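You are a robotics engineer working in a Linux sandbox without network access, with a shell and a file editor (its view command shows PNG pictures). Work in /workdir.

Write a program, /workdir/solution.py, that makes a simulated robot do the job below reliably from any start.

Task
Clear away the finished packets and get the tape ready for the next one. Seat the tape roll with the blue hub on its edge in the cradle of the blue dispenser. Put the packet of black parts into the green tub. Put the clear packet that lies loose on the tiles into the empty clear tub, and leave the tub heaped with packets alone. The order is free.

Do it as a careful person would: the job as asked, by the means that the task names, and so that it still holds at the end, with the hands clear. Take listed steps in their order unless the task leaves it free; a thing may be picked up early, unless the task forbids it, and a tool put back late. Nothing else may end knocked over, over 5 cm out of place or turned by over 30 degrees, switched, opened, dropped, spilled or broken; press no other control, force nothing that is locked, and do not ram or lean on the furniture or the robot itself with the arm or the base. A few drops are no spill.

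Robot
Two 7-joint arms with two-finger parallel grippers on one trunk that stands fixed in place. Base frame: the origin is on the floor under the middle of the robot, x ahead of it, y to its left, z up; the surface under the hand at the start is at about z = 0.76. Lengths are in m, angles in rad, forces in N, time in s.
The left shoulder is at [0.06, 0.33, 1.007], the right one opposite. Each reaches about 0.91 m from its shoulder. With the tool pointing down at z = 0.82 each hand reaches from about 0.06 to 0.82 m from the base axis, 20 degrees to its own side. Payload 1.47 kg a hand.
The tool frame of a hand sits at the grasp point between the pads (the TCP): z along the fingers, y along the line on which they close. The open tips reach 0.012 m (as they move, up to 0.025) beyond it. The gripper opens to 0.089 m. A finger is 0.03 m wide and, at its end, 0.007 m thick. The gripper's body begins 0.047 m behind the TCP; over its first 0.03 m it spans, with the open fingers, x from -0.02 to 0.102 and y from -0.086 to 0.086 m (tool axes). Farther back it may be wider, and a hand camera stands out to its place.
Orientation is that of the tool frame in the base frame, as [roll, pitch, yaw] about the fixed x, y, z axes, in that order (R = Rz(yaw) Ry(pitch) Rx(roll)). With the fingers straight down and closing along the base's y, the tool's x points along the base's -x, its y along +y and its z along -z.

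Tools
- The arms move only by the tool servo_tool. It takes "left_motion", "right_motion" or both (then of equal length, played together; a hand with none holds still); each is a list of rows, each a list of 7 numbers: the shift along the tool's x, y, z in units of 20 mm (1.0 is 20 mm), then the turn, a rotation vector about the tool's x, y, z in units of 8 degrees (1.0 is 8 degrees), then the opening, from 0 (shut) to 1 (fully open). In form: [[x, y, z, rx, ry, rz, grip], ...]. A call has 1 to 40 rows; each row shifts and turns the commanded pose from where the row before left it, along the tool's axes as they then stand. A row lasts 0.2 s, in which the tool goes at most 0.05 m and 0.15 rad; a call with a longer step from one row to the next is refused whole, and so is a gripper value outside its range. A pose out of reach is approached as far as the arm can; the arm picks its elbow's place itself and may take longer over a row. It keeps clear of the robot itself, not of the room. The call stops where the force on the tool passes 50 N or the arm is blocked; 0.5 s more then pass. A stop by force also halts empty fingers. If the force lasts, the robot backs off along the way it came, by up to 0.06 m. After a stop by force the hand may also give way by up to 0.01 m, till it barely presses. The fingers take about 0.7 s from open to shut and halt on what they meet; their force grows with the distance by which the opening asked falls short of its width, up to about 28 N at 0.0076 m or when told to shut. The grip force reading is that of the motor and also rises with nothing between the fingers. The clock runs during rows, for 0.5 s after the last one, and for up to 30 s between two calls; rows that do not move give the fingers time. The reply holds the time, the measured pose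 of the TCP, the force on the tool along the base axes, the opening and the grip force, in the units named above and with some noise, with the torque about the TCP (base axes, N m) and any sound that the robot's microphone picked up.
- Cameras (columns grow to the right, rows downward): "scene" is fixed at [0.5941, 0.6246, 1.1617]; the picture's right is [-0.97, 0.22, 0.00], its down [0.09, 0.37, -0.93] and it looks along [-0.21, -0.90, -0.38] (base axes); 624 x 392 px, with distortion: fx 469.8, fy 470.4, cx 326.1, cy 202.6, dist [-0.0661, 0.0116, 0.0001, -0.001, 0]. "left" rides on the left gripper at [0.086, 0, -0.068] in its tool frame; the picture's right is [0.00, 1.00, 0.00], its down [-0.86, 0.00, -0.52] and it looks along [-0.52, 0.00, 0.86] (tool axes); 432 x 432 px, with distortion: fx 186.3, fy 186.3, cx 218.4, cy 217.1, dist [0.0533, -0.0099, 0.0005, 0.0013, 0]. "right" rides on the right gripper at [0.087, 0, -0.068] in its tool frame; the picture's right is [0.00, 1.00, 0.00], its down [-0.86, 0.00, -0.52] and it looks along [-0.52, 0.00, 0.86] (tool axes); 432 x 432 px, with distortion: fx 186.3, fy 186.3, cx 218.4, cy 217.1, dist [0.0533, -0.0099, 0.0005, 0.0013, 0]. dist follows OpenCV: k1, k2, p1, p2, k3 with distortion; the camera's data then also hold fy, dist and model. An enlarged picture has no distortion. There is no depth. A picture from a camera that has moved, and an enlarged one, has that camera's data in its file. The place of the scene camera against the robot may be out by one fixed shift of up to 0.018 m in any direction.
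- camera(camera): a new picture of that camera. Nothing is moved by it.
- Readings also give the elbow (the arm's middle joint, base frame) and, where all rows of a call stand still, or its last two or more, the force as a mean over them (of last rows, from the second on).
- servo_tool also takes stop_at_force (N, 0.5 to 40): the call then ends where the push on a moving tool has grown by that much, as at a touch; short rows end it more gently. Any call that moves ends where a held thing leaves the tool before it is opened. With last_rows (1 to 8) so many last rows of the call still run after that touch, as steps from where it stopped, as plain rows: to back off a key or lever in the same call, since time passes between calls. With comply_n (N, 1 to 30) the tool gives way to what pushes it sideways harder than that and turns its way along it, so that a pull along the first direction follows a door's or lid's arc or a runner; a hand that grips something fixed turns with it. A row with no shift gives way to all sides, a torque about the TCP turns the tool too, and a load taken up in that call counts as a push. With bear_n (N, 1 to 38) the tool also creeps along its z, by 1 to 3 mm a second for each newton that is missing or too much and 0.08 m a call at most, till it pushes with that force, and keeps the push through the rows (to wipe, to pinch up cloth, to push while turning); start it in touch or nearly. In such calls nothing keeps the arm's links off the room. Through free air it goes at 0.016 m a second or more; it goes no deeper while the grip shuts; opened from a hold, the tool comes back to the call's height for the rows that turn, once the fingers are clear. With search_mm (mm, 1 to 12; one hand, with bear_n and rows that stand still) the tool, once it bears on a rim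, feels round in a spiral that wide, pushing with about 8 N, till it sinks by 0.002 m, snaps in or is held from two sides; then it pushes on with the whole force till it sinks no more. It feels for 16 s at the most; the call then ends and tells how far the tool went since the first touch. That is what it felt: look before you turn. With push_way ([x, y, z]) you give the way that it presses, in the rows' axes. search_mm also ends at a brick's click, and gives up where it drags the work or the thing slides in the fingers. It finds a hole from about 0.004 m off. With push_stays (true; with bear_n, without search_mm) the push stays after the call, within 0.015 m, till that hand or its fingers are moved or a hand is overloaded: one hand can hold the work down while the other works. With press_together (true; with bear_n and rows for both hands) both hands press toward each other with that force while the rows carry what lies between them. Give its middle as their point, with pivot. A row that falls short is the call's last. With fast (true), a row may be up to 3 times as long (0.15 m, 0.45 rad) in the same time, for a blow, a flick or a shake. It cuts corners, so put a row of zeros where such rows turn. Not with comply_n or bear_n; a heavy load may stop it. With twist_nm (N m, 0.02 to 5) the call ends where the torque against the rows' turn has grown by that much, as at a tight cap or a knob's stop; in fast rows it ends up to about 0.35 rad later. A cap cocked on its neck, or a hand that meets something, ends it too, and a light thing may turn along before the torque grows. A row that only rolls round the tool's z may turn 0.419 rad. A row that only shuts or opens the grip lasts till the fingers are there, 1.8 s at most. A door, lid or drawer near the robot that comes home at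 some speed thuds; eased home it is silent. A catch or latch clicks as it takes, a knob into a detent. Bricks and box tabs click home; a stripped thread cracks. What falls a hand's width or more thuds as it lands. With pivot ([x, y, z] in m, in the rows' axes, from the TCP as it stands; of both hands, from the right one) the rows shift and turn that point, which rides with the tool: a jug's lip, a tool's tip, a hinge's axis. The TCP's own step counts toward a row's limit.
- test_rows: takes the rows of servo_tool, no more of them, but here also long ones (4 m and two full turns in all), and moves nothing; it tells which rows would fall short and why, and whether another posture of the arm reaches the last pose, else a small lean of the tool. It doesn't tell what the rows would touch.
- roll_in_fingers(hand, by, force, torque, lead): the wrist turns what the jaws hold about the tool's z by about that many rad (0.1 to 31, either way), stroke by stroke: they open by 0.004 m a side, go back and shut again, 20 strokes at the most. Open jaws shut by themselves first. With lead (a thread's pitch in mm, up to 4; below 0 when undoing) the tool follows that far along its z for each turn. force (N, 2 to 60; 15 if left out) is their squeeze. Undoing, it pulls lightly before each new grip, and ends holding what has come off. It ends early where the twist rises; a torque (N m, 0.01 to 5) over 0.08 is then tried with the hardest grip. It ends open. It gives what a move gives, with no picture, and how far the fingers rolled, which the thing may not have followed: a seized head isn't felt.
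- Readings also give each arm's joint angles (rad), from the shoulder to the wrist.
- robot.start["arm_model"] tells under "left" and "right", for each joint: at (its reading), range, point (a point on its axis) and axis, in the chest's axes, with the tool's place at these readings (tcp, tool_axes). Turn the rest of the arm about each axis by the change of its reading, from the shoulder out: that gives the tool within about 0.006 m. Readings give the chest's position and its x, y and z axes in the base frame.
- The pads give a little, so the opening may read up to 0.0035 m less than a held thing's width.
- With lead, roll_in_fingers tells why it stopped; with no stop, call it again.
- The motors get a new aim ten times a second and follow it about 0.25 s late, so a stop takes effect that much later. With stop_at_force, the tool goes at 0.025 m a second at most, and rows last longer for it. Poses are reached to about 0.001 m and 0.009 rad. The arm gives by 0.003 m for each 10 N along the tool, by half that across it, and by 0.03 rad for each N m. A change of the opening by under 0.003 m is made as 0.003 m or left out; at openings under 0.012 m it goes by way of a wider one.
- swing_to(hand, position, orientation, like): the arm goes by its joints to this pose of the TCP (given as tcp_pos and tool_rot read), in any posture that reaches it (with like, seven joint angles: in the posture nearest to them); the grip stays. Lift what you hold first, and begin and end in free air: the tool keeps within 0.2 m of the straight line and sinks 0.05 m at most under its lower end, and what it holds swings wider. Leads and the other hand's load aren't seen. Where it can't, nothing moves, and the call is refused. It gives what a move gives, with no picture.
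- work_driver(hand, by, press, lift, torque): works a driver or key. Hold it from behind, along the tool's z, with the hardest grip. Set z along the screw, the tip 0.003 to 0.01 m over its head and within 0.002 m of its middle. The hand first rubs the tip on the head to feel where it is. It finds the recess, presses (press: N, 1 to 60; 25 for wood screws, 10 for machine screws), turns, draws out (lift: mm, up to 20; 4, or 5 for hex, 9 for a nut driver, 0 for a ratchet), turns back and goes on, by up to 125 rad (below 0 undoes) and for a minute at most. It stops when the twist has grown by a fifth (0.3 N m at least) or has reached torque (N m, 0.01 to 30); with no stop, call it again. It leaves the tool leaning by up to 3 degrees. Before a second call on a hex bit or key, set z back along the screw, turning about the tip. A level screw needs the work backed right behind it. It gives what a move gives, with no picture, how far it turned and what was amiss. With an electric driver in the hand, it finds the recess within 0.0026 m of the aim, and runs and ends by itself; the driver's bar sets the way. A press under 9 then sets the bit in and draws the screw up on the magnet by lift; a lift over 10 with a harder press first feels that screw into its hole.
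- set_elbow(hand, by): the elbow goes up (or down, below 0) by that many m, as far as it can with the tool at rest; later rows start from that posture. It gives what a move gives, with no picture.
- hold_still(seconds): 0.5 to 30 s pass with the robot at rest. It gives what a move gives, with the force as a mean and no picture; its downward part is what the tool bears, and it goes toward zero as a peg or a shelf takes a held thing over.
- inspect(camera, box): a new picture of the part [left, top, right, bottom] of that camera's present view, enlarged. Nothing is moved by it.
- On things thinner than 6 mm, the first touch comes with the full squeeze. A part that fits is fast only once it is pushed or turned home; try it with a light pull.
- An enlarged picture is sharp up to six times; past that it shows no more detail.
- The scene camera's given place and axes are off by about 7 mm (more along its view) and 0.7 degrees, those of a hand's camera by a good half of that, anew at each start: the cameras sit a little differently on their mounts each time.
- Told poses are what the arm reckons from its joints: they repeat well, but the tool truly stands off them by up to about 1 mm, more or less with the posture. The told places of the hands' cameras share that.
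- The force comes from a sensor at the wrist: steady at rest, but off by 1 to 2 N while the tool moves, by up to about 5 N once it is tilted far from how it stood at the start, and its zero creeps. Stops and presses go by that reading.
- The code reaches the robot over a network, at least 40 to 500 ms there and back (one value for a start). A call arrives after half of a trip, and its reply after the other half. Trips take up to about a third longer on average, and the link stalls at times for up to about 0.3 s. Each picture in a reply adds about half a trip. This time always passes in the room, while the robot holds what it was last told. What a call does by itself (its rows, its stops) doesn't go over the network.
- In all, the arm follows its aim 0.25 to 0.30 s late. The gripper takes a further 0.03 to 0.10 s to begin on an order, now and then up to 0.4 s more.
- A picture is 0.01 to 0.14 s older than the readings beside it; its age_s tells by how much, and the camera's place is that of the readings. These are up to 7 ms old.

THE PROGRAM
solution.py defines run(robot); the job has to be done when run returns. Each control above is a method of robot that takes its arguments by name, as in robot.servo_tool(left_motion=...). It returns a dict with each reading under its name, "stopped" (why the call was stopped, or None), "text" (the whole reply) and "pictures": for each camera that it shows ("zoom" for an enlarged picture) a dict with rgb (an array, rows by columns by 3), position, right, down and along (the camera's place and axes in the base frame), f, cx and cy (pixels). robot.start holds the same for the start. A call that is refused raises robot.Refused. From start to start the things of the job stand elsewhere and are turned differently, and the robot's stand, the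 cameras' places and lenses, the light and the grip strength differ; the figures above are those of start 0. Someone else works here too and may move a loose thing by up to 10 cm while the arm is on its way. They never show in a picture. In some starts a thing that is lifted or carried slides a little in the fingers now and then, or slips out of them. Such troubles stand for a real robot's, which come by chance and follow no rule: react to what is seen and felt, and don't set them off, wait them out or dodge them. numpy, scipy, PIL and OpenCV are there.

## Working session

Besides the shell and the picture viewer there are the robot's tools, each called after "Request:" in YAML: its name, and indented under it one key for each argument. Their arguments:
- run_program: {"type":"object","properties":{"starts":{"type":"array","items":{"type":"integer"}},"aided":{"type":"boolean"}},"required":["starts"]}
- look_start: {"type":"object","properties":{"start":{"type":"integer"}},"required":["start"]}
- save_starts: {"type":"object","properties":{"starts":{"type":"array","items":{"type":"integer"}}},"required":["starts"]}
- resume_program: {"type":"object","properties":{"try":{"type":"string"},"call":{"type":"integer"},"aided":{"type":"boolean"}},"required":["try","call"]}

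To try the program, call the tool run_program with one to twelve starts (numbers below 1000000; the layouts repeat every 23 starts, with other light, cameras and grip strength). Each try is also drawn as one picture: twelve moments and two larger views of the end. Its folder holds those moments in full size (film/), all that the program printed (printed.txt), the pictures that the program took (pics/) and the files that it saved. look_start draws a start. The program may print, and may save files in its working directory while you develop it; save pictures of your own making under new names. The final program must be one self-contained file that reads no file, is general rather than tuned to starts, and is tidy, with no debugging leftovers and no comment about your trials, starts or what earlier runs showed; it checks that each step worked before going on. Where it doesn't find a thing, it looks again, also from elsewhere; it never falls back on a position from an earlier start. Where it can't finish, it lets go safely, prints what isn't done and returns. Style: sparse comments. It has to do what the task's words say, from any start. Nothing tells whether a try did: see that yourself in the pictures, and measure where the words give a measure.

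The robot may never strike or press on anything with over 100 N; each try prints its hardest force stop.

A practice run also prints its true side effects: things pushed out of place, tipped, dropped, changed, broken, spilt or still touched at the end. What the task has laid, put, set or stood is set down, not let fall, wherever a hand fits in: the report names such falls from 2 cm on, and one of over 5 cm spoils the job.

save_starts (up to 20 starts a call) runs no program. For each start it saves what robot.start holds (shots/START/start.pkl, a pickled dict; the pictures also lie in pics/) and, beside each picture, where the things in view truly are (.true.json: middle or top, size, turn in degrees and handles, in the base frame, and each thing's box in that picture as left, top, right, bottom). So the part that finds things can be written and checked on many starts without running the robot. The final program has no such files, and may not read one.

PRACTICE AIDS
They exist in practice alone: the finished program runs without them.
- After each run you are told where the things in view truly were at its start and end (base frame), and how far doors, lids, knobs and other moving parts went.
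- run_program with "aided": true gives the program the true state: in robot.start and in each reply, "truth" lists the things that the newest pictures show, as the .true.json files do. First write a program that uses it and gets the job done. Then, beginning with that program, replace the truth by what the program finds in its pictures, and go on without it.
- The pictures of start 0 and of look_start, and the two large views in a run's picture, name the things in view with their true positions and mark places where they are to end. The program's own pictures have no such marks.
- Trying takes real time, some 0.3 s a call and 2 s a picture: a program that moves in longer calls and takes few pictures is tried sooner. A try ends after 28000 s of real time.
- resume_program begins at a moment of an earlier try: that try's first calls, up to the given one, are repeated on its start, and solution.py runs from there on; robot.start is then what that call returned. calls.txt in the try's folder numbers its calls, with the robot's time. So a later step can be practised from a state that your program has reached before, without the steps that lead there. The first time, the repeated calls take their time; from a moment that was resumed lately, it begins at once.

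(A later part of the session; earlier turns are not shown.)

View /tmp/m_scene_0.png

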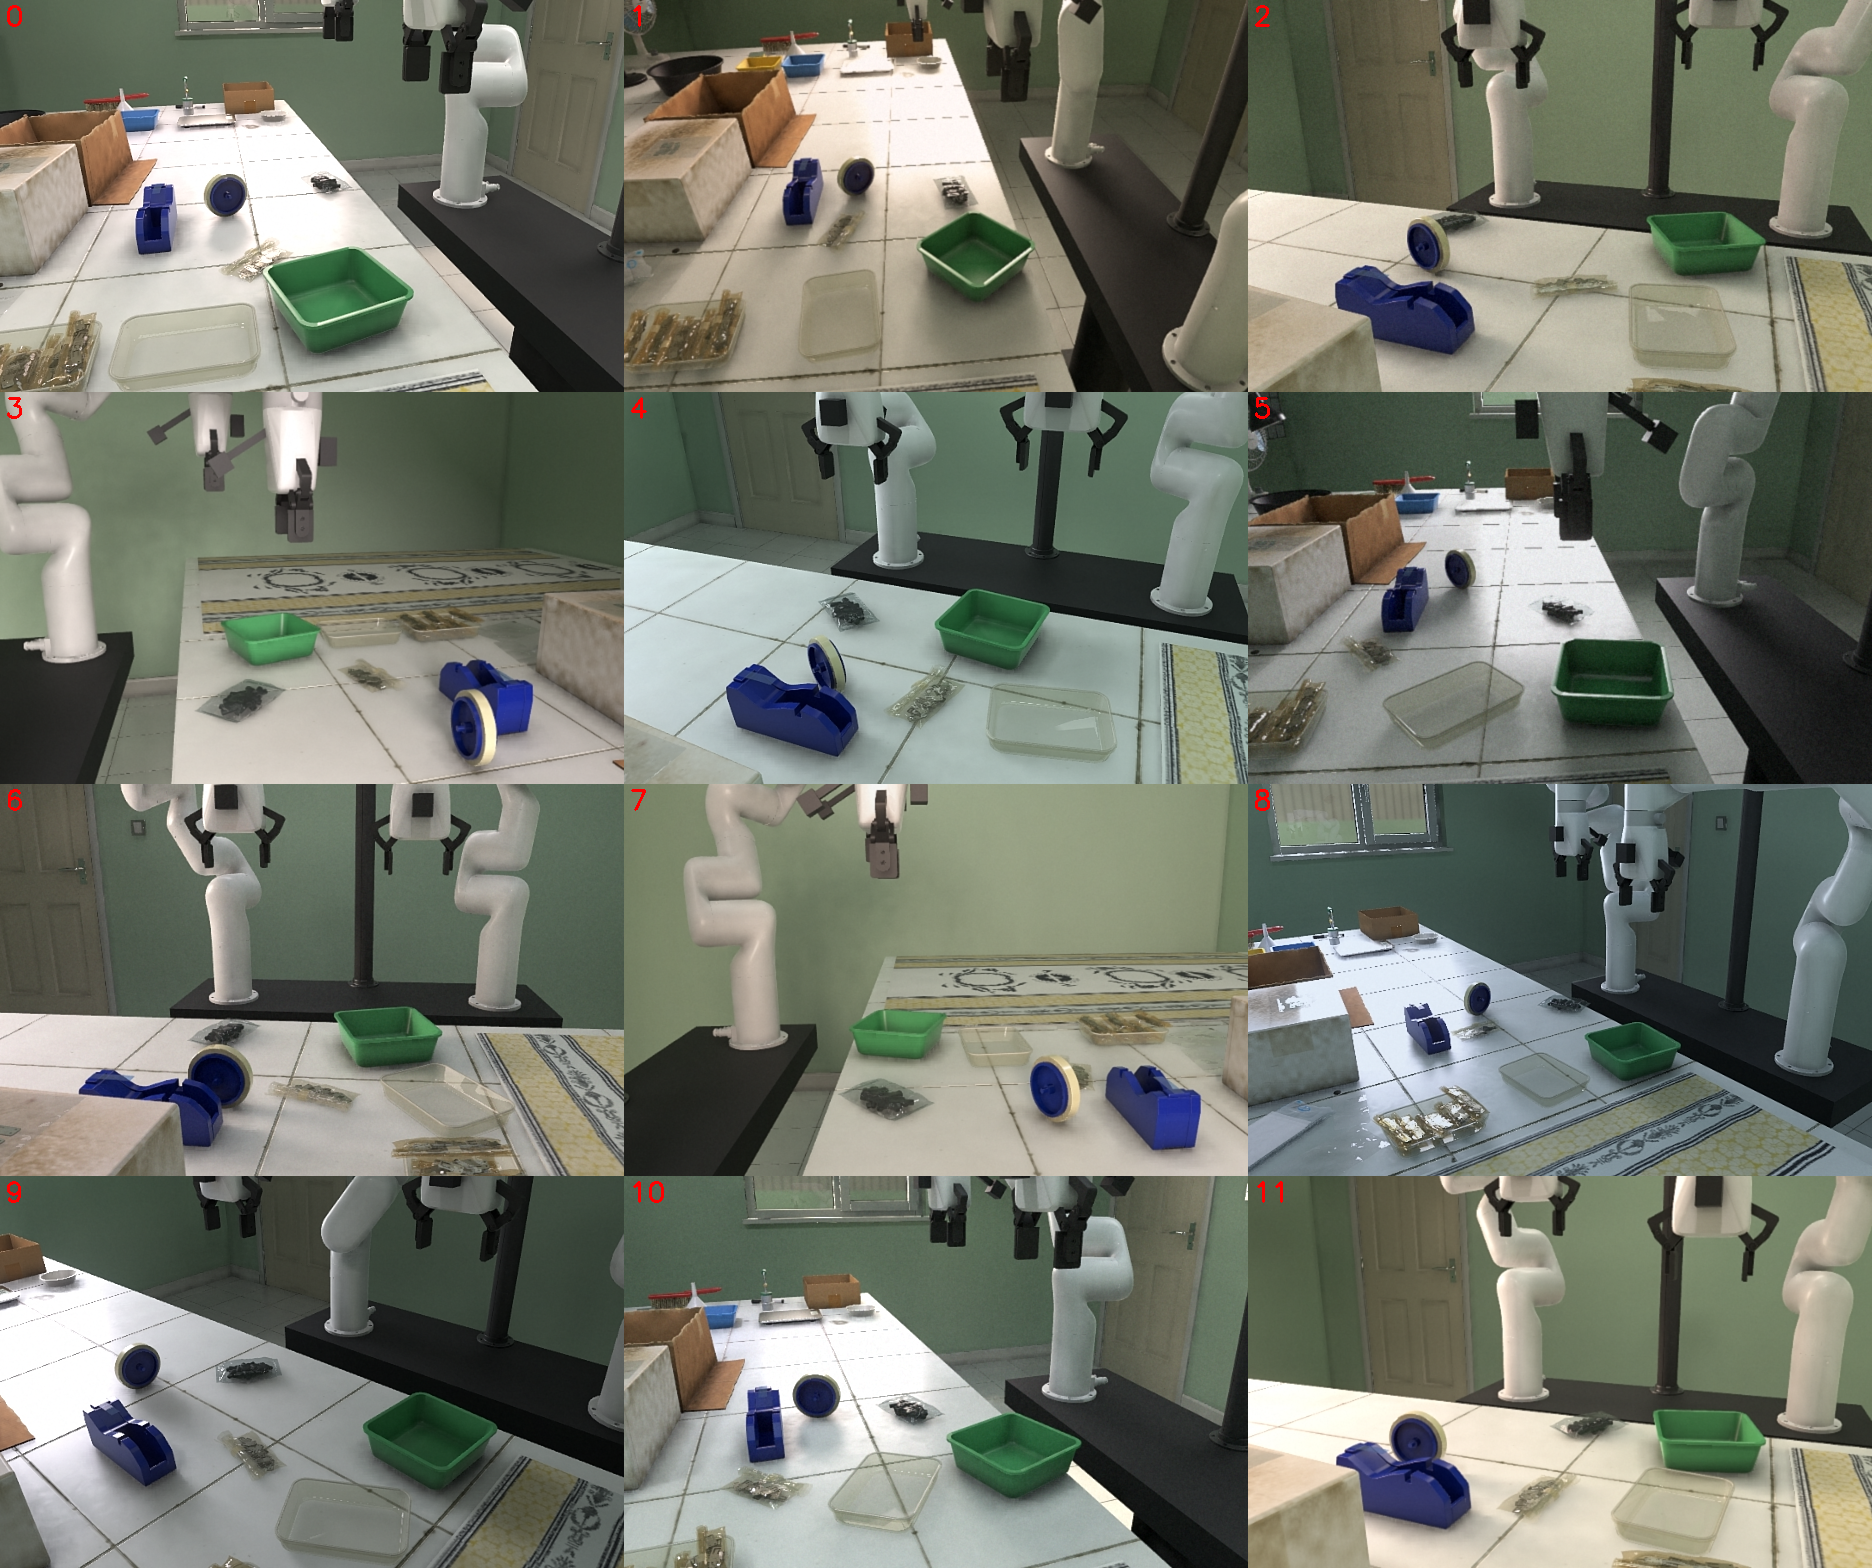

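View /tmp/m_right_0.png

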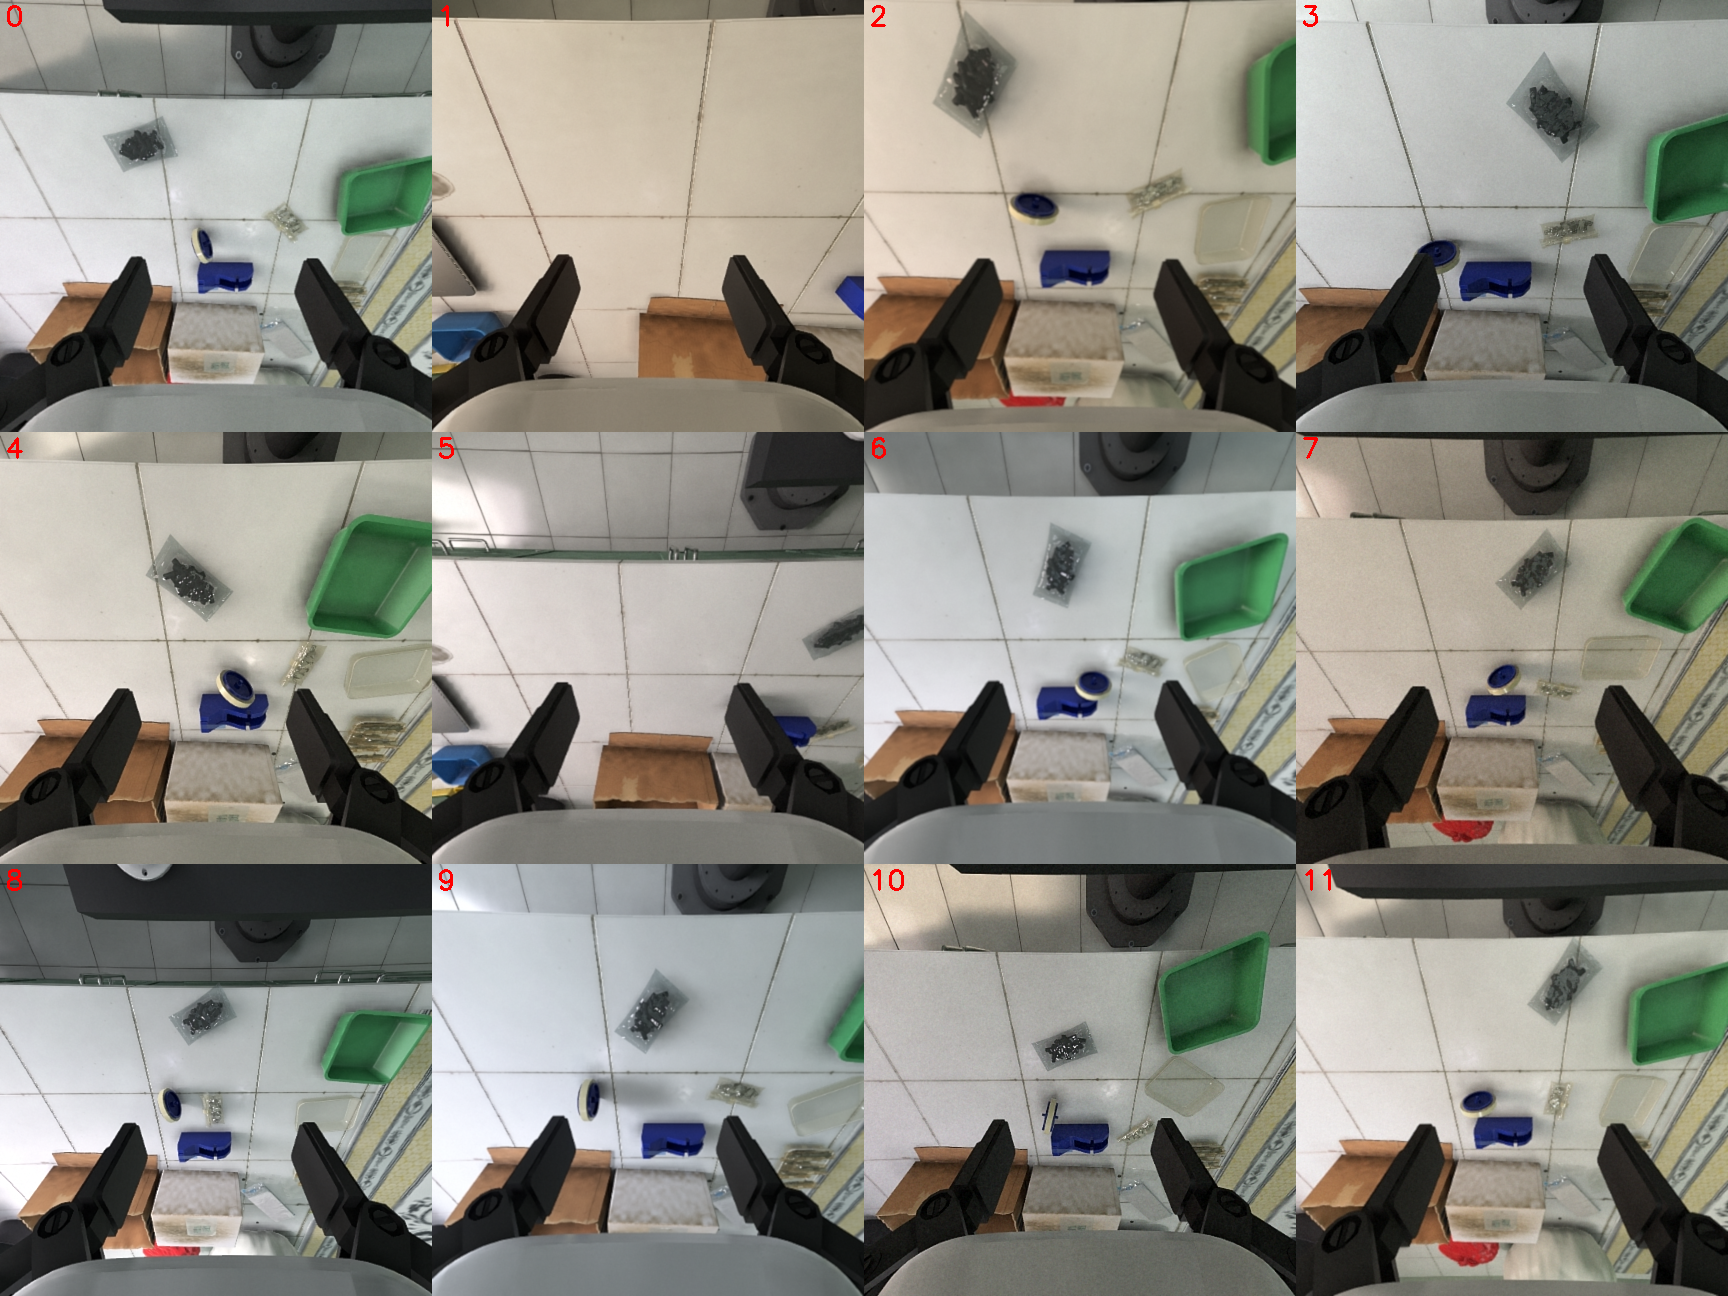

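```bash
mkdir -p /workdir/dev; cd /workdir; cat > dev/base.py <<'EOF'
import numpy as np, cv2, pickle, time
from scipy.spatial.transform import Rotation as Rot

def unit(v):
    v=np.asarray(v,float); return v/np.linalg.norm(v)

def down(yaw, lean=0.0):
    """tool pointing down; yaw 0: camera toward the robot; lean about tool y"""
    return Rot.from_euler('z',yaw).as_matrix()@np.diag([-1.,1,-1])@Rot.from_euler('y',lean).as_matrix()

class Arm:
    def __init__(s,robot,side):
        s.r=robot; s.side=side; s.grip=1.0; s.read(robot.start)
    def read(s,rep):
        s.rep=rep
        s.p=np.array(rep[s.side+'_tcp_pos']); s.R=Rot.from_euler('xyz',rep[s.side+'_tool_rot']).as_matrix()
        s.f=np.array(rep[s.side+'_contact_force']); s.w=rep[s.side+'_width']; s.gf=rep[s.side+'_finger_force']
        s.q=rep[s.side+'_joint angles']
        return rep
    def rows(s,p,R,grip,step=0.04,turn=0.14):
        rv=Rot.from_matrix(s.R.T@R).as_rotvec(); d=np.asarray(p)-s.p
        n=max(1,int(np.ceil(max(np.linalg.norm(d)/step,np.linalg.norm(rv)/turn))))
        out=[]
        for i in range(n):
            Ri=s.R@Rot.from_rotvec(rv*i/n).as_matrix()
            out.append([*map(float,Ri.T@d/n/0.02),*map(float,rv/n/np.radians(8)),float(grip)])
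        return out
    def move(s,p,R=None,grip=None,step=0.04,**kw):
        if R is None: R=s.R
        if grip is not None: s.grip=grip
        rows=s.rows(p,R,s.grip,step)
        for i in range(0,len(rows),40):
            rep=s.read(s.r.servo_tool(**{s.side+'_motion':rows[i:i+40]},**kw))
            if rep['stopped']: break
        print(s.side,'->',np.round(p,4),'at',s.p,'err',np.round((s.p-p)*1000,1),'rot',round(Rot.from_matrix(s.R.T@R).magnitude(),3),'f',s.f,'w',s.w,s.gf,'q',s.q,'t',rep['time_s'],rep['stopped'],list(rep.get('pictures',{})))
        return rep

def project(pic,P):
    d=np.atleast_2d(P)-pic['position']
    x=d@pic['right']/(d@pic['along']); y=d@pic['down']/(d@pic['along'])
    if pic.get('dist') is not None:
        k1,k2,p1,p2,k3=pic['dist']; r2=x*x+y*y; g=1+k1*r2+k2*r2**2+k3*r2**3
        x,y=x*g+2*p1*x*y+p2*(r2+2*x*x), y*g+p1*(r2+2*y*y)+2*p2*x*y
    return np.c_[pic['cx']+pic['f']*x,pic['cy']+pic.get('fy',pic['f'])*y]

def zoom(robot,cam,pic,P,half):
    u,v=project(pic,P)[0]; h=half*pic['f']/np.linalg.norm(np.array(P)-pic['position'])
    box=[int(u-h),int(v-h),int(u+h),int(v+h)]
    rep=robot.inspect(camera=cam,box=box); z=rep['pictures']['zoom']
    print('zoom',cam,box,z['rgb'].shape,z['f'],z['cx'],z['cy'],z['along'],rep['time_s'])
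    return z
def thing(rep,name):
    return [t for t in rep['truth'] if t['name']==name][0]
EOF
cat dev/base.py > solution.py; cat >> solution.py <<'EOF'

def run(robot):
    print(type(robot.start['truth']), str(robot.start['truth'])[:300])
    a=Arm(robot,'right')
    c=np.array(thing(robot.start,'tape dispenser cradle')['top'])+[0,-0.03,0.03]
    roll=np.array(thing(robot.start,'tape roll')['centre'])
    Z=[]
    for p,R in [(c+[0.0,0,0.16],down(0)),(c+[0.03,0,0.16],down(0,0.3)),(c+[0,0.05,0.15],down(-np.pi/2)),(c+[0,0.12,0.15],down(-np.pi/2)),(c+[0,0.0,0.15],down(0)),(c+[0,0.0,0.15],down(np.pi/2)),(c+[-0.12,0,0.14],down(0))]:
        rep=a.move(p,R)
        print(rep['text'][-300:] if not Z else '')
        rep=robot.camera(camera='right'); pic=rep['pictures']['right']
        Z.append(pic)
        try: Z.append(zoom(robot,'right',pic,c,0.09))
        except robot.Refused as e: print(e)
    Z.append(zoom(robot,'right',pic,roll,0.07))
    Z.append(zoom(robot,'scene',robot.start['pictures']['scene'],c,0.1))
    pickle.dump(Z,open('z.pkl','wb'))
EOF
```

```text
(no output)
```

Request:
run_program:
  starts: [2]
  aided: true

```text
start 2: the program crashed; ended at 3 s after 3 calls; force stops 0; side effects: none; picture: runs/003_start2/film.png
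truly, at the start (base frame, m): tape roll middle [0.509, -0.278, 0.806], turned -109.0 degrees; tape dispenser cradle top [0.68, -0.17, 0.772], turned -90.0 degrees; sleeve packet middle [0.317, -0.351, 0.774], turned 50.0 degrees; green tub middle [0.326, 0.14, 0.787], turned -154.0 degrees; clear tab packet middle [0.497, -0.035, 0.769], turned -62.0 degrees; clear five-packet tub middle [0.581, 0.129, 0.775], turned 102.0 degrees; tape strip middle [0.68, -0.252, 0.836], turned -90.0 degrees; blue tape dispenser middle [0.68, -0.202, 0.798], turned -90.0 degrees
truly, at the end (base frame, m): tape roll middle [0.509, -0.278, 0.806], turned -109.0 degrees; tape dispenser cradle top [0.68, -0.17, 0.772], turned -90.0 degrees; sleeve packet middle [0.317, -0.351, 0.774], turned 50.0 degrees; green tub middle [0.326, 0.14, 0.787], turned -154.0 degrees; clear tab packet middle [0.497, -0.035, 0.769], turned -62.0 degrees; clear five-packet tub middle [0.581, 0.129, 0.775], turned 102.0 degrees; tape strip middle [0.68, -0.252, 0.836], turned -90.0 degrees; blue tape dispenser middle [0.68, -0.202, 0.798], turned -90.0 degrees; half-packed bag middle [0.924, -0.217, 0.912], its own corners [[0.981, -0.268, 0.911], [0.985, -0.169, 0.914], [0.87, -0.165, 0.911], [0.867, -0.265, 0.912]], 100% lying open; steel tab middle [0.927, -0.201, 0.911], turned -96.0 degrees; steel tab middle [0.931, -0.23, 0.911], turned -70.0 degrees; steel tab middle [0.942, -0.203, 0.911], turned -104.0 degrees; steel tab middle [0.949, -0.204, 0.912], turned -152.0 degrees; steel tab middle [0.947, -0.232, 0.911], turned -84.0 degrees; steel tab middle [0.953, -0.229, 0.912], turned -32.0 degrees; steel tab middle [0.956, -0.2, 0.911], turned -98.0 degrees
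truly, parts that move: carton flap turns from 0 (shut) to 80 (open) degrees: -0.1 at the start, -0.1 to -0.1 on the way, -0.1 at the end
<class 'list'> [{'name': 'tape roll', 'centre': [0.509, -0.278, 0.806], 'size': [0.092, 0.042, 0.092], 'yaw': -109.0, 'tilt': 1, 'foot_top_z': [0.759, 0.853]}, {'name': 'tape dispenser cradle', 'top': [0.68, -0.17, 0.772], 'size': [0.096, 0.045], 'yaw': -90.0}, {'name': 'sleeve packet', 'centre': [0.317, -0.351, 0
right -> [ 0.68  -0.2    0.962] at [ 0.6796 -0.2004  0.9625] err [-0.4 -0.4  0.5] rot 0.001 f [-0.1  0.2  0.8] w 0.0888 0.1 q [0.471, 0.621, -0.403, 1.236, 0.237, 1.332, -3.061] t 2.1 None []
ght_finger_force: 0.1
right_joint angles: [0.471, 0.621, -0.403, 1.236, 0.237, 1.332, -3.061]
right_elbow: [0.2561, -0.2529, 1.2171]
right joints allow a turn about the tool's z of: [6.283, 0.0]
chest position: [-0.0, 0.0, 1.007]
chest axes: [[1.0, 0.0, 0.0001], [0.0, 1.0, 0.0], [-0.0001, 0.0, 1.0]]
Traceback (most recent call last):
  File "solution.py", line 66, in run
    try: Z.append(zoom(robot,'right',pic,c,0.09))
                  ~~~~^^^^^^^^^^^^^^^^^^^^^^^^^^
  File "solution.py", line 50, in zoom
    print('zoom',cam,box,z['rgb'].shape,z['f'],z['cx'],z['cy'],z['along'],rep['time_s'])
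                                                                          ~~~^^^^^^^^^^
KeyError: 'time_s'
```

```bash
cd /workdir; python3 - <<'EOF'
s=open('dev/base.py').read()
s=s.replace(",z['along'],rep['time_s'])",",z['along'],list(rep))")
open('dev/base.py','w').write(s)
EOF
cat dev/base.py > solution.py; cat >> solution.py <<'EOF'

def run(robot):
    a=Arm(robot,'right')
    c=np.array(thing(robot.start,'tape dispenser cradle')['top'])+[0,-0.03,0.03]
    roll=np.array(thing(robot.start,'tape roll')['centre'])
    Z=[]
    for p,R in [(c+[-0.12,0,0.14],down(0)),(c+[0.0,0,0.16],down(0)),(c+[0.0,0.02,0.16],down(0,0.3)),(c+[0,0.0,0.15],down(-np.pi/2)),(c+[0,-0.05,0.15],down(-np.pi/2)),(c+[-0.07,0.0,0.15],down(-3.0)),(c+[0,0.0,0.15],down(np.pi/2))]:
        rep=a.move(p,R)
        rep=robot.camera(camera='right'); pic=rep['pictures']['right']
        Z.append(pic)
        try: Z.append(zoom(robot,'right',pic,c,0.1))
        except robot.Refused as e: print(e)
    print(rep['text'])
    Z.append(zoom(robot,'scene',robot.start['pictures']['scene'],roll,0.07))
    Z.append(zoom(robot,'scene',robot.start['pictures']['scene'],c,0.1))
    pickle.dump(Z,open('z.pkl','wb'))
EOF
```

```text
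(no output)
```

Request:
run_program:
  starts: [2]
  aided: true

```text
start 2: the program ran to its end; ended at 22 s after 23 calls; force stops 0; side effects: none; picture: runs/004_start2/film.png
truly, at the start (base frame, m): tape roll middle [0.509, -0.278, 0.806], turned -109.0 degrees; tape dispenser cradle top [0.68, -0.17, 0.772], turned -90.0 degrees; sleeve packet middle [0.317, -0.351, 0.774], turned 50.0 degrees; green tub middle [0.326, 0.14, 0.787], turned -154.0 degrees; clear tab packet middle [0.497, -0.035, 0.769], turned -62.0 degrees; clear five-packet tub middle [0.581, 0.129, 0.775], turned 102.0 degrees; tape strip middle [0.68, -0.252, 0.836], turned -90.0 degrees; blue tape dispenser middle [0.68, -0.202, 0.798], turned -90.0 degrees
truly, at the end (base frame, m): tape roll middle [0.509, -0.278, 0.806], turned -109.0 degrees; tape dispenser cradle top [0.68, -0.17, 0.772], turned -90.0 degrees; sleeve packet middle [0.317, -0.351, 0.774], turned 50.0 degrees; green tub middle [0.326, 0.14, 0.787], turned -154.0 degrees; clear tab packet middle [0.497, -0.035, 0.769], turned -62.0 degrees; clear five-packet tub middle [0.581, 0.129, 0.775], turned 102.0 degrees; tape strip middle [0.68, -0.252, 0.836], turned -90.0 degrees; blue tape dispenser middle [0.68, -0.202, 0.798], turned -90.0 degrees; half-packed bag middle [0.924, -0.217, 0.912], its own corners [[0.981, -0.268, 0.911], [0.985, -0.169, 0.914], [0.87, -0.165, 0.911], [0.867, -0.265, 0.912]], 100% lying open; white work box middle [0.968, -0.234, 0.835], turned -94.0 degrees; small plastic bag middle [0.907, 0.019, 0.761], its own corners [[0.947, 0.077, 0.762], [0.886, 0.087, 0.761], [0.867, -0.037, 0.76], [0.929, -0.046, 0.76]], 100% lying open; brown tab packet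 middle [0.737, 0.165, 0.795], turned -83.0 degrees; brown tab packet middle [0.756, 0.172, 0.782], turned -87.0 degrees; carton flap middle [0.788, -0.559, 0.762], turned to -0.1 degrees (shut 0.0, open 80.0); brown tab packet middle [0.745, 0.173, 0.77], turned 91.0 degrees; clear eight-packet tub middle [0.798, 0.174, 0.775], turned -89.0 degrees
truly, parts that move: carton flap turns from 0 (shut) to 80 (open) degrees: -0.1 at the start, -0.1 to -0.1 on the way, -0.1 at the end
 f [-0.4  0.1 -0.1] w 0.0888 0.1 q [0.469, 0.627, -0.4, 1.229, 0.237, 1.333, -3.056] t 4.7 None []
zoom right [141, 106, 294, 259] (432, 432, 3) 531.3 218.8 312.2 [ 0.5153  0.0025 -0.8571] ['stopped', 'text', '2.85 times; it has an f, cx and cy of its own', 'truth', 'pictures']
right -> [ 0.68  -0.18   0.962] at [ 0.6791 -0.1861  0.9608] err [-0.9 -6.1 -1.2] rot 0.082 f [-0.4 -0.1 -0.3] w 0.0888 0.1 q [0.265, 1.079, -0.283, 0.382, 0.286, 1.909, -2.979] t 6.8 None []
zoom right [135, 135, 280, 281] (432, 432, 3) 555.6 248.1 242.6 [ 0.3187  0.0032 -0.9479] ['stopped', 'text', '2.98 times; it has an f, cx and cy of its own', 'truth', 'pictures']
right -> [ 0.68  -0.2    0.952] at [ 0.6798 -0.2002  0.952 ] err [-0.2 -0.2 -0. ] rot 0.002 f [ 0.2 -0.2 -0.3] w 0.0888 0.0 q [0.51, 0.632, -0.454, 1.26, 0.271, 1.307, -1.508] t 11.3 None []
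zoom right [139, 105, 297, 264] (432, 432, 3) 512.8 217.2 303.3 [-0.0015 -0.5192 -0.8547] ['stopped', 'text', '2.75 times; it has an f, cx and cy of its own', 'truth', 'pictures']
right -> [ 0.68  -0.25   0.952] at [ 0.6804 -0.2491  0.9521] err [0.4 0.9 0.1] rot 0.001 f [-0.1  0.2  0.1] w 0.0888 0.0 q [0.447, 0.6, -0.459, 1.312, 0.264, 1.288, -1.587] t 13.1 None []
zoom right [134, 59, 301, 226] (432, 432, 3) 486.9 218.6 404.7 [-0.001  -0.5192 -0.8547] ['stopped', 'text', '2.61 times; it has an f, cx and cy of its own', 'truth', 'pictures']
right -> [ 0.61  -0.2    0.952] at [ 0.6093 -0.2007  0.9526] err [-0.7 -0.7  0.6] rot 0.006 f [-0.2  0.  -0.1] w 0.0888 0.0 q [0.866, 0.422, -0.764, 1.658, 0.312, 1.183, -0.119] t 16.7 None []
zoom right [142, 38, 311, 206] (432, 432, 3) 481.3 196.0 453.0 [-0.509  -0.0761 -0.8574] ['stopped', 'text', '2.58 times; it has an f, cx and cy of its own', 'truth', 'pictures']
right -> [ 0.68  -0.2    0.952] at [ 0.681  -0.2001  0.9506] err [ 1.  -0.1 -1.4] rot 0.006 f [-0.2 -0.1  0.3] w 0.0888 0.1 q [0.766, 0.792, -0.934, 1.225, 0.618, 1.414, 1.468] t 20.6 None []
zoom right [139, 107, 298, 265] (432, 432, 3) 511.3 216.0 299.2 [-0.0034  0.5172 -0.8559] ['stopped', 'text', '2.74 times; it has an f, cx and cy of its own', 'truth', 'pictures']
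taken
zoom scene [141, 209, 222, 291] (388, 624, 3) 2361.0 995.2 -30.1 [-0.9046 -0.2996 -0.3031] ['stopped', 'text', '4.69 times; it has an f, cx and cy of its own', 'truth', 'pictures']
zoom scene [87, 237, 231, 381] (388, 624, 3) 1323.3 758.3 -90.7 [-0.9046 -0.2996 -0.3031] ['stopped', 'text', '2.63 times; it has an f, cx and cy of its own', 'truth', 'pictures']
```

```bash
cd /workdir; ls runs/004_start2 runs/004_start2/pics; cat runs/004_start2/calls.txt | cut -c1-150 | head -8; cat > dev/mont.py <<'EOF'
import cv2,numpy as np,sys
def mont(ims,n,path,size=None,labels=None):
    if size: ims=[cv2.resize(i,(size,int(size*i.shape[0]/i.shape[1])),interpolation=cv2.INTER_AREA if size<i.shape[1] else cv2.INTER_CUBIC) for i in ims]
    h=max(i.shape[0] for i in ims); w=max(i.shape[1] for i in ims)
    out=np.zeros((h*((len(ims)+n-1)//n),w*n,3),np.uint8)
    for k,i in enumerate(ims):
        if i.ndim==2: i=cv2.cvtColor(i,cv2.COLOR_GRAY2BGR)
        i=np.ascontiguousarray(i)
        if labels: cv2.putText(i,str(labels[k]),(3,14),0,0.45,(0,0,255),1)
        out[k//n*h:k//n*h+i.shape[0],k%n*w:k%n*w+i.shape[1]]=i
    cv2.imwrite(path,out)
if __name__=='__main__':
    fs=sys.argv[4:]
    mont([cv2.imread(f) for f in fs],int(sys.argv[2]),sys.argv[1],int(sys.argv[3]) or None,[f.split('/')[-1][:-4] for f in fs])
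EOF
python3 dev/mont.py /tmp/a.png 3 500 runs/004_start2/pics/*zoom*.png
```

```text
runs/004_start2:
calls.txt
film
film.png
pics
printed.txt
solution.py
z.pkl

runs/004_start2/pics:
000_left.json
000_left.png
000_right.json
000_right.png
000_scene.json
000_scene.png
002_right.json
002_right.png
003_zoom.json
003_zoom.png
005_right.json
005_right.png
006_zoom.json
006_zoom.png
009_right.json
009_right.png
010_zoom.json
010_zoom.png
013_right.json
013_right.png
014_zoom.json
014_zoom.png
016_right.json
016_right.png
017_zoom.json
017_zoom.png
020_right.json
020_right.png
021_zoom.json
021_zoom.png
023_right.json
023_right.png
024_zoom.json
024_zoom.png
025_zoom.json
025_zoom.png
026_zoom.json
026_zoom.png
1 2.4 s servo_tool
2 2.6 s camera
3 2.9 s inspect
4 4.7 s servo_tool
5 4.9 s camera
6 5.2 s inspect
7 6.8 s servo_tool
8 7.0 s camera
```

View /tmp/a.png

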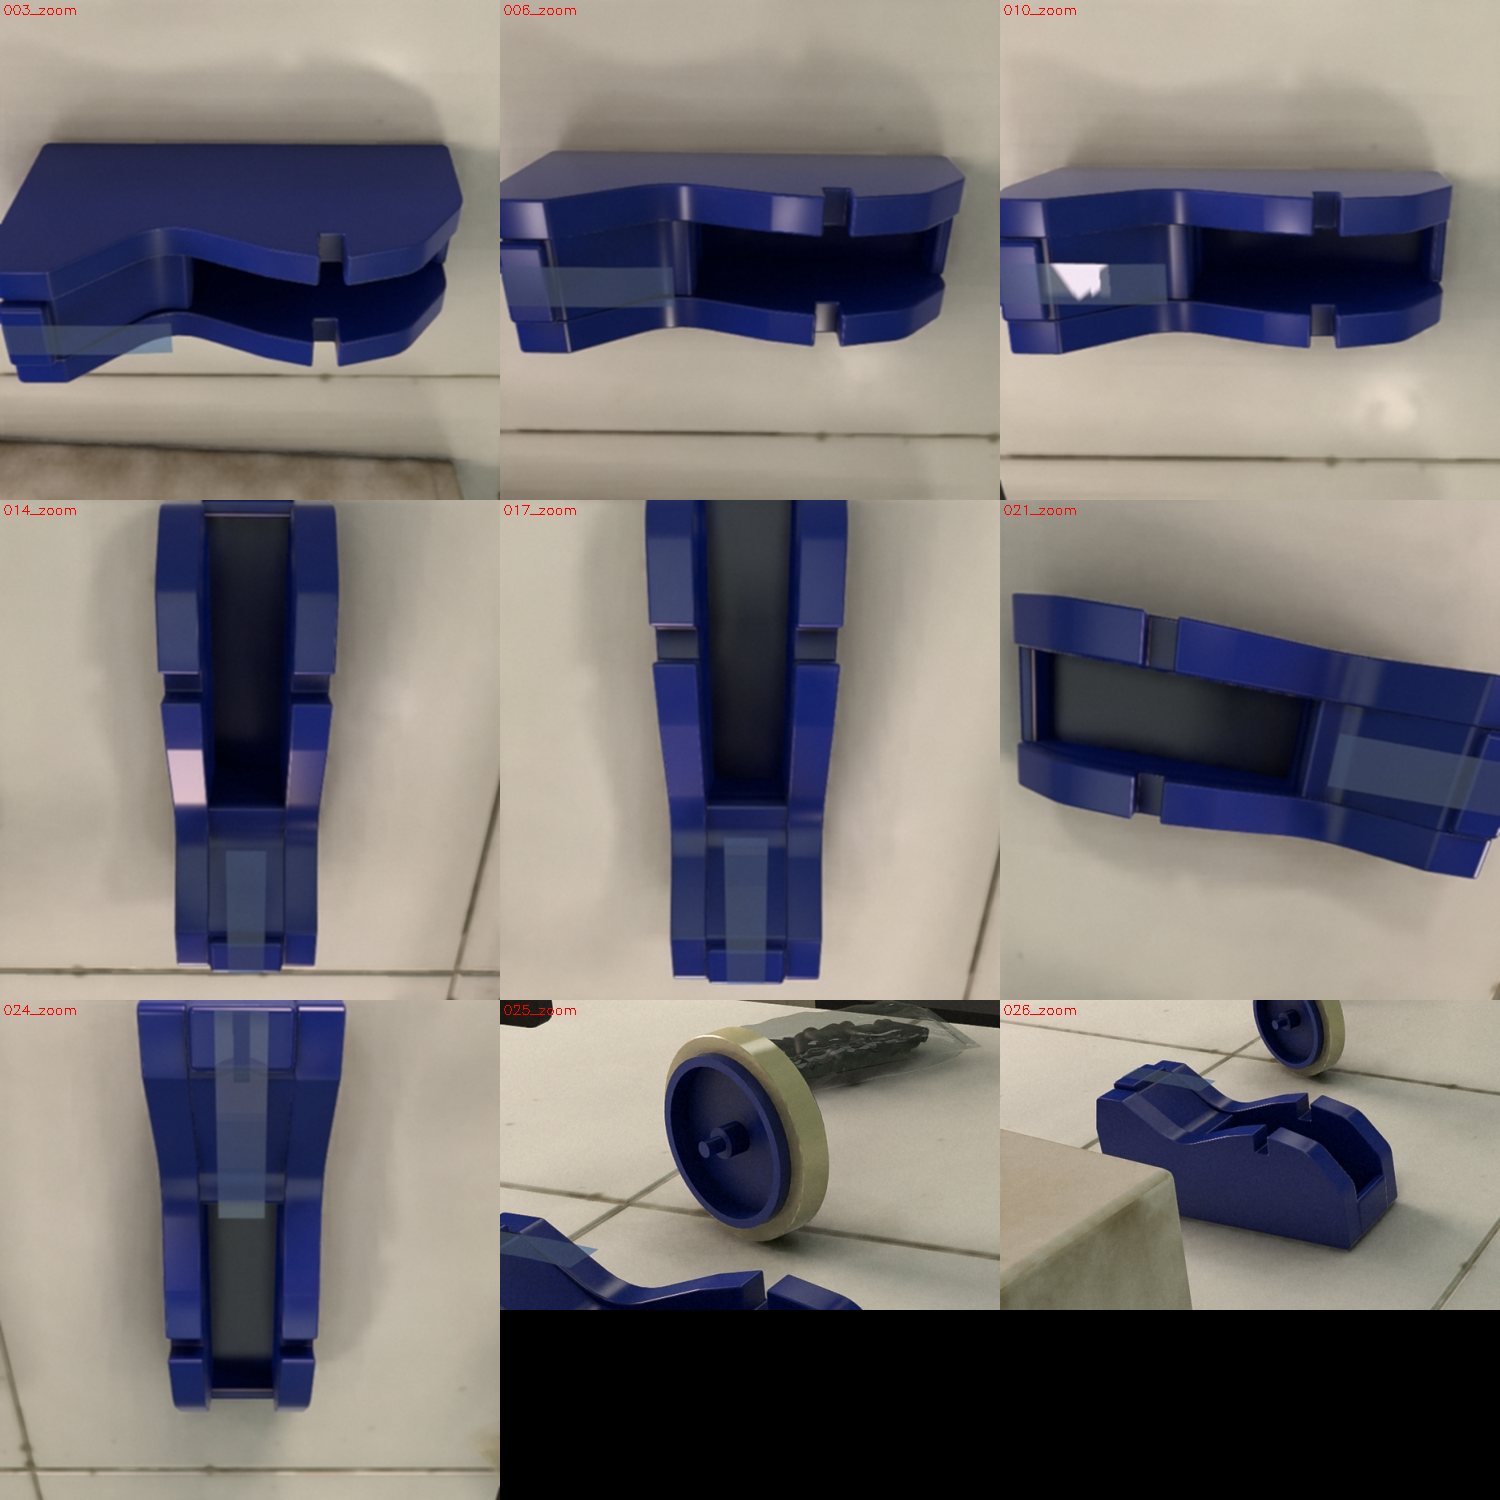

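```bash
cd /workdir; cat > dev/base.py <<'EOF'
import numpy as np, cv2, pickle, time
from scipy.spatial.transform import Rotation as Rot
np.set_printoptions(precision=4,suppress=True,linewidth=200)
TABLE=0.76
def unit(v):
    v=np.asarray(v,float); return v/np.linalg.norm(v)
def orient(yaw,lean=(0,0)):
    return Rot.from_rotvec([lean[1],-lean[0],0]).as_matrix()@Rot.from_euler('z',yaw).as_matrix()@np.diag([-1.,1,-1])
def tip(w):
    return 0.012+np.sqrt(0.055**2-(0.0355-(0.089-w)/2)**2)-0.042
class Arm:
    def __init__(s,robot,side):
        s.r=robot; s.side=side; s.grip=1.0; s.yaw=0.; s.read(robot.start)
    def read(s,rep):
        s.rep=rep
        s.p=np.array(rep[s.side+'_tcp_pos']); s.R=Rot.from_euler('xyz',rep[s.side+'_tool_rot']).as_matrix()
        s.f=np.array(rep[s.side+'_contact_force']); s.w=rep[s.side+'_width']; s.gf=rep[s.side+'_finger_force']
        s.q=rep[s.side+'_joint angles']
        z=s.R[:,2]; h=np.hypot(z[0],z[1]); s.lean=z[:2]/max(h,1e-9)*np.arctan2(h,-z[2])
        M=Rot.from_rotvec([-s.lean[1],s.lean[0],0]).as_matrix()@s.R
        y=np.arctan2(-M[1,0],-M[0,0]); sg=-1 if s.side=='right' else 1
        guess=sg*(s.q[6]+np.pi-0.5)
        s.yaw=y+2*np.pi*np.round((guess-y)/2/np.pi)
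        return rep
    def rows(s,p,yaw,lean,grip,step=0.04,turn=0.14):
        d=np.asarray(p)-s.p; dl=np.asarray(lean)-s.lean; dy=yaw-s.yaw
        n=max(1,int(np.ceil(max(np.linalg.norm(d)/step,(abs(dy)+np.linalg.norm(dl))/turn))))
        out=[]; R=s.R
        for i in range(1,n+1):
            Rn=orient(s.yaw+dy*i/n,s.lean+dl*i/n)
            out.append([*map(float,R.T@d/n/0.02),*map(float,Rot.from_matrix(R.T@Rn).as_rotvec()/np.radians(8)),float(grip)]); R=Rn
        return out
    def move(s,p,yaw=None,lean=None,grip=None,step=0.04,quiet=False,**kw):
        if yaw is None: yaw=s.yaw
        if lean is None: lean=s.lean
        if grip is not None: s.grip=grip
        rows=s.rows(p,yaw,lean,s.grip,step)
        for i in range(0,len(rows),40):
            rep=s.read(s.r.servo_tool(**{s.side+'_motion':rows[i:i+40]},**kw))
            if rep['stopped']: break
        if not quiet: print(s.side[0],np.round(p,4),'err',np.round((s.p-p)*1000,1),'rot',round(Rot.from_matrix(s.R.T@orient(yaw,lean)).magnitude(),3),'f',s.f,'w',s.w,s.gf,'q4,7',s.q[3],s.q[6],'t',rep['time_s'],rep['stopped'] or '',[l for l in rep['text'].split('\n') if 'sound' in l or 'short' in l])
        return rep
    def jaws(s,g):
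        s.grip=g
        rep=s.read(s.r.servo_tool(**{s.side+'_motion':[[0,0,0,0,0,0,g]]*3}))
        print('jaws',g,'w',s.w,s.gf,'f',s.f,s.p,rep['stopped'] or '',[l for l in rep['text'].split('\n') if 'sound' in l])
    def shot(s):
        rep=s.r.camera(camera=s.side); pic=rep['pictures'][s.side]
        pic.update(tcp=s.p.copy(),R=s.R.copy(),truth=rep.get('truth'),w=s.w); s.pic=pic; return pic
    def zoom(s,P,half):
        z=zoom(s.r,s.side,s.pic,P,half); z.update(tcp=s.p.copy(),R=s.R.copy(),w=s.w); return z
def project(pic,P):
    d=np.atleast_2d(P)-pic['position']
    x=d@pic['right']/(d@pic['along']); y=d@pic['down']/(d@pic['along'])
    if pic.get('dist') is not None:
        k1,k2,p1,p2,k3=pic['dist']; r2=x*x+y*y; g=1+k1*r2+k2*r2**2+k3*r2**3
        x,y=x*g+2*p1*x*y+p2*(r2+2*x*x), y*g+p1*(r2+2*y*y)+2*p2*x*y
    return np.c_[pic['cx']+pic['f']*x,pic['cy']+pic.get('fy',pic['f'])*y]
def zoom(robot,cam,pic,P,half):
    u,v=project(pic,P)[0]; h=half*pic['f']/((np.array(P)-pic['position'])@pic['along'])
    H,W=pic['rgb'].shape[:2]
    box=[int(max(0,u-h)),int(max(0,v-h)),int(min(W,u+h)),int(min(H,v+h))]
    rep=robot.inspect(camera=cam,box=box); z=rep['pictures']['zoom']; z['truth']=rep.get('truth')
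    return z
def thing(rep,name):
    return [t for t in rep['truth'] if t['name']==name][0]
EOF
cat dev/base.py > solution.py; cat >> solution.py <<'EOF'

def near(y,ref,per=np.pi): return y+per*np.round((ref-y)/per)
def run(robot):
    a=Arm(robot,'right'); l=Arm(robot,'left'); S=robot.start; sc=S['pictures']['scene']
    l.move([0.3,0.45,1.08],quiet=True)
    def tell(name):
        t=a.shot()['truth']; print([(x['centre'],x['yaw'],x['tilt'],x['foot_top_z']) for x in t if x['name']==name])
    for name,off,tub,toff in [('sleeve packet',np.pi/2,'green tub',0),('clear tab packet',0,'clear five-packet tub',np.pi/2)]:
        t=thing(S,name); c=np.array(t['centre']); yaw=near(np.radians(t['yaw'])+off,-1.7)
        a.move([*c[:2],0.88],yaw,grip=1,quiet=True); a.shot(); a.zoom(c,0.085)
        a.move([*c[:2],0.81],quiet=True); a.move([*c[:2],0.7865],stop_at_force=5); a.jaws(0); tell(name); zoom(robot,'scene',sc,a.p+[0,0,0.05],0.13)
        a.move([*c[:2],0.90]); tell(name)
        u=thing(S,tub); c=np.array(u['centre']); yaw=near(np.radians(u['yaw'])+toff,a.yaw)
        a.move([*c[:2],0.90],yaw); tell(name)
        a.move([*c[:2],0.81],quiet=True); a.move([*c[:2],0.78],stop_at_force=3,step=0.004); tell(name); a.jaws((a.w+0.02)/0.089); a.move([*c[:2],0.92],quiet=True); tell(name); a.zoom(c,0.11)
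    t=thing(S,'tape roll'); c=np.array(t['centre']); yaw=near(np.radians(t['yaw']),-1.6)
    X=orient(yaw)[:,0]
    a.move(c+[0,0,0.13],yaw,grip=0.8,quiet=True); a.shot(); a.zoom(c,0.06)
    a.move(c+[0,0,0.047]-0.01*X); a.shot(); a.zoom(c,0.06); a.jaws(0); tell('tape roll')
    a.move(a.p+[0,0,0.09]); tell('tape roll'); a.zoom(a.p-[0,0,0.047]+0.01*X,0.06)
    d=np.array(thing(S,'tape dispenser cradle')['top']); X=orient(-np.pi/2)[:,0]
    g=np.array([d[0],d[1]+0.004,0])-0.01*X
    a.move(g+[0,0,0.94],-np.pi/2); a.move(g+[0,0,0.885]); tell('tape roll'); a.zoom(a.p-[0,0,0.05]+0.01*X,0.06); zoom(robot,'scene',sc,d+[0,0,0.05],0.06)
    a.move(g+[0,0,0.85],stop_at_force=3,step=0.002); tell('tape roll'); zoom(robot,'scene',sc,d+[0,0,0.05],0.06)
    a.jaws(0.45); a.move(g+[0,0,0.95]); tell('tape roll'); a.zoom(d+[0,0,0.05],0.06); zoom(robot,'scene',sc,d+[0,0,0.05],0.06)
EOF
```

```text
(no output)
```

Request:
run_program:
  starts: [2]
  aided: true

```text
start 2: the program crashed; ended at 12 s after 8 calls; force stops 0; side effects: sleeve packet is still touched; picture: runs/005_start2/film.png
truly, at the start (base frame, m): tape roll middle [0.509, -0.278, 0.806], turned -109.0 degrees; tape dispenser cradle top [0.68, -0.17, 0.772], turned -90.0 degrees; sleeve packet middle [0.317, -0.351, 0.774], turned 50.0 degrees; green tub middle [0.326, 0.14, 0.787], turned -154.0 degrees; clear tab packet middle [0.497, -0.035, 0.769], turned -62.0 degrees; clear five-packet tub middle [0.581, 0.129, 0.775], turned 102.0 degrees; tape strip middle [0.68, -0.252, 0.836], turned -90.0 degrees; blue tape dispenser middle [0.68, -0.202, 0.798], turned -90.0 degrees
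truly, at the end (base frame, m): tape roll middle [0.509, -0.278, 0.806], turned -109.0 degrees; tape dispenser cradle top [0.68, -0.17, 0.772], turned -90.0 degrees; sleeve packet middle [0.318, -0.351, 0.773]; green tub middle [0.326, 0.14, 0.787], turned -154.0 degrees; clear tab packet middle [0.497, -0.035, 0.769], turned -62.0 degrees; clear five-packet tub middle [0.581, 0.129, 0.775], turned 102.0 degrees; tape strip middle [0.68, -0.252, 0.836], turned -90.0 degrees; blue tape dispenser middle [0.68, -0.202, 0.798], turned -90.0 degrees
r [ 0.317  -0.351   0.7865] err [-0.6  0.2  0.6] rot 0.002 f [0.2 0.3 0. ] w 0.0888 0.0 q4,7 2.925 -1.883 t 8.0  []
jaws 0 w 0.0069 12.9 f [-0.8 -0.4  4. ] [ 0.3167 -0.3509  0.788 ]  []
Traceback (most recent call last):
  File "solution.py", line 77, in run
    a.move([*c[:2],0.81],quiet=True); a.move([*c[:2],0.7865],stop_at_force=5); a.jaws(0); tell(name); zoom(robot,'scene',sc,a.p+[0,0,0.05],0.13)
                                                                                          ~~~~^^^^^^
  File "solution.py", line 73, in tell
    t=a.shot()['truth']; print([(x['centre'],x['yaw'],x['tilt'],x['foot_top_z']) for x in t if x['name']==name])
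                                             ~^^^^^^^
KeyError: 'yaw'
```

```bash
cd /workdir; ls runs/005_start2/pics | tr '\n' ' '; python3 dev/mont.py /tmp/a.png 3 450 $(ls runs/005_start2/pics/*.png | tail -3); sed -i "s/print(\[(x\['centre'\],x\['yaw'\],x\['tilt'\],x\['foot_top_z'\]) for x in t if x\['name'\]==name\])/print([[v for k,v in x.items() if k not in('name','box')] for x in t if x['name']==name])/" solution.py
```

```text
000_left.json 000_left.png 000_right.json 000_right.png 000_scene.json 000_scene.png 003_right.json 003_right.png 004_zoom.json 004_zoom.png 010_right.json 010_right.png 
```

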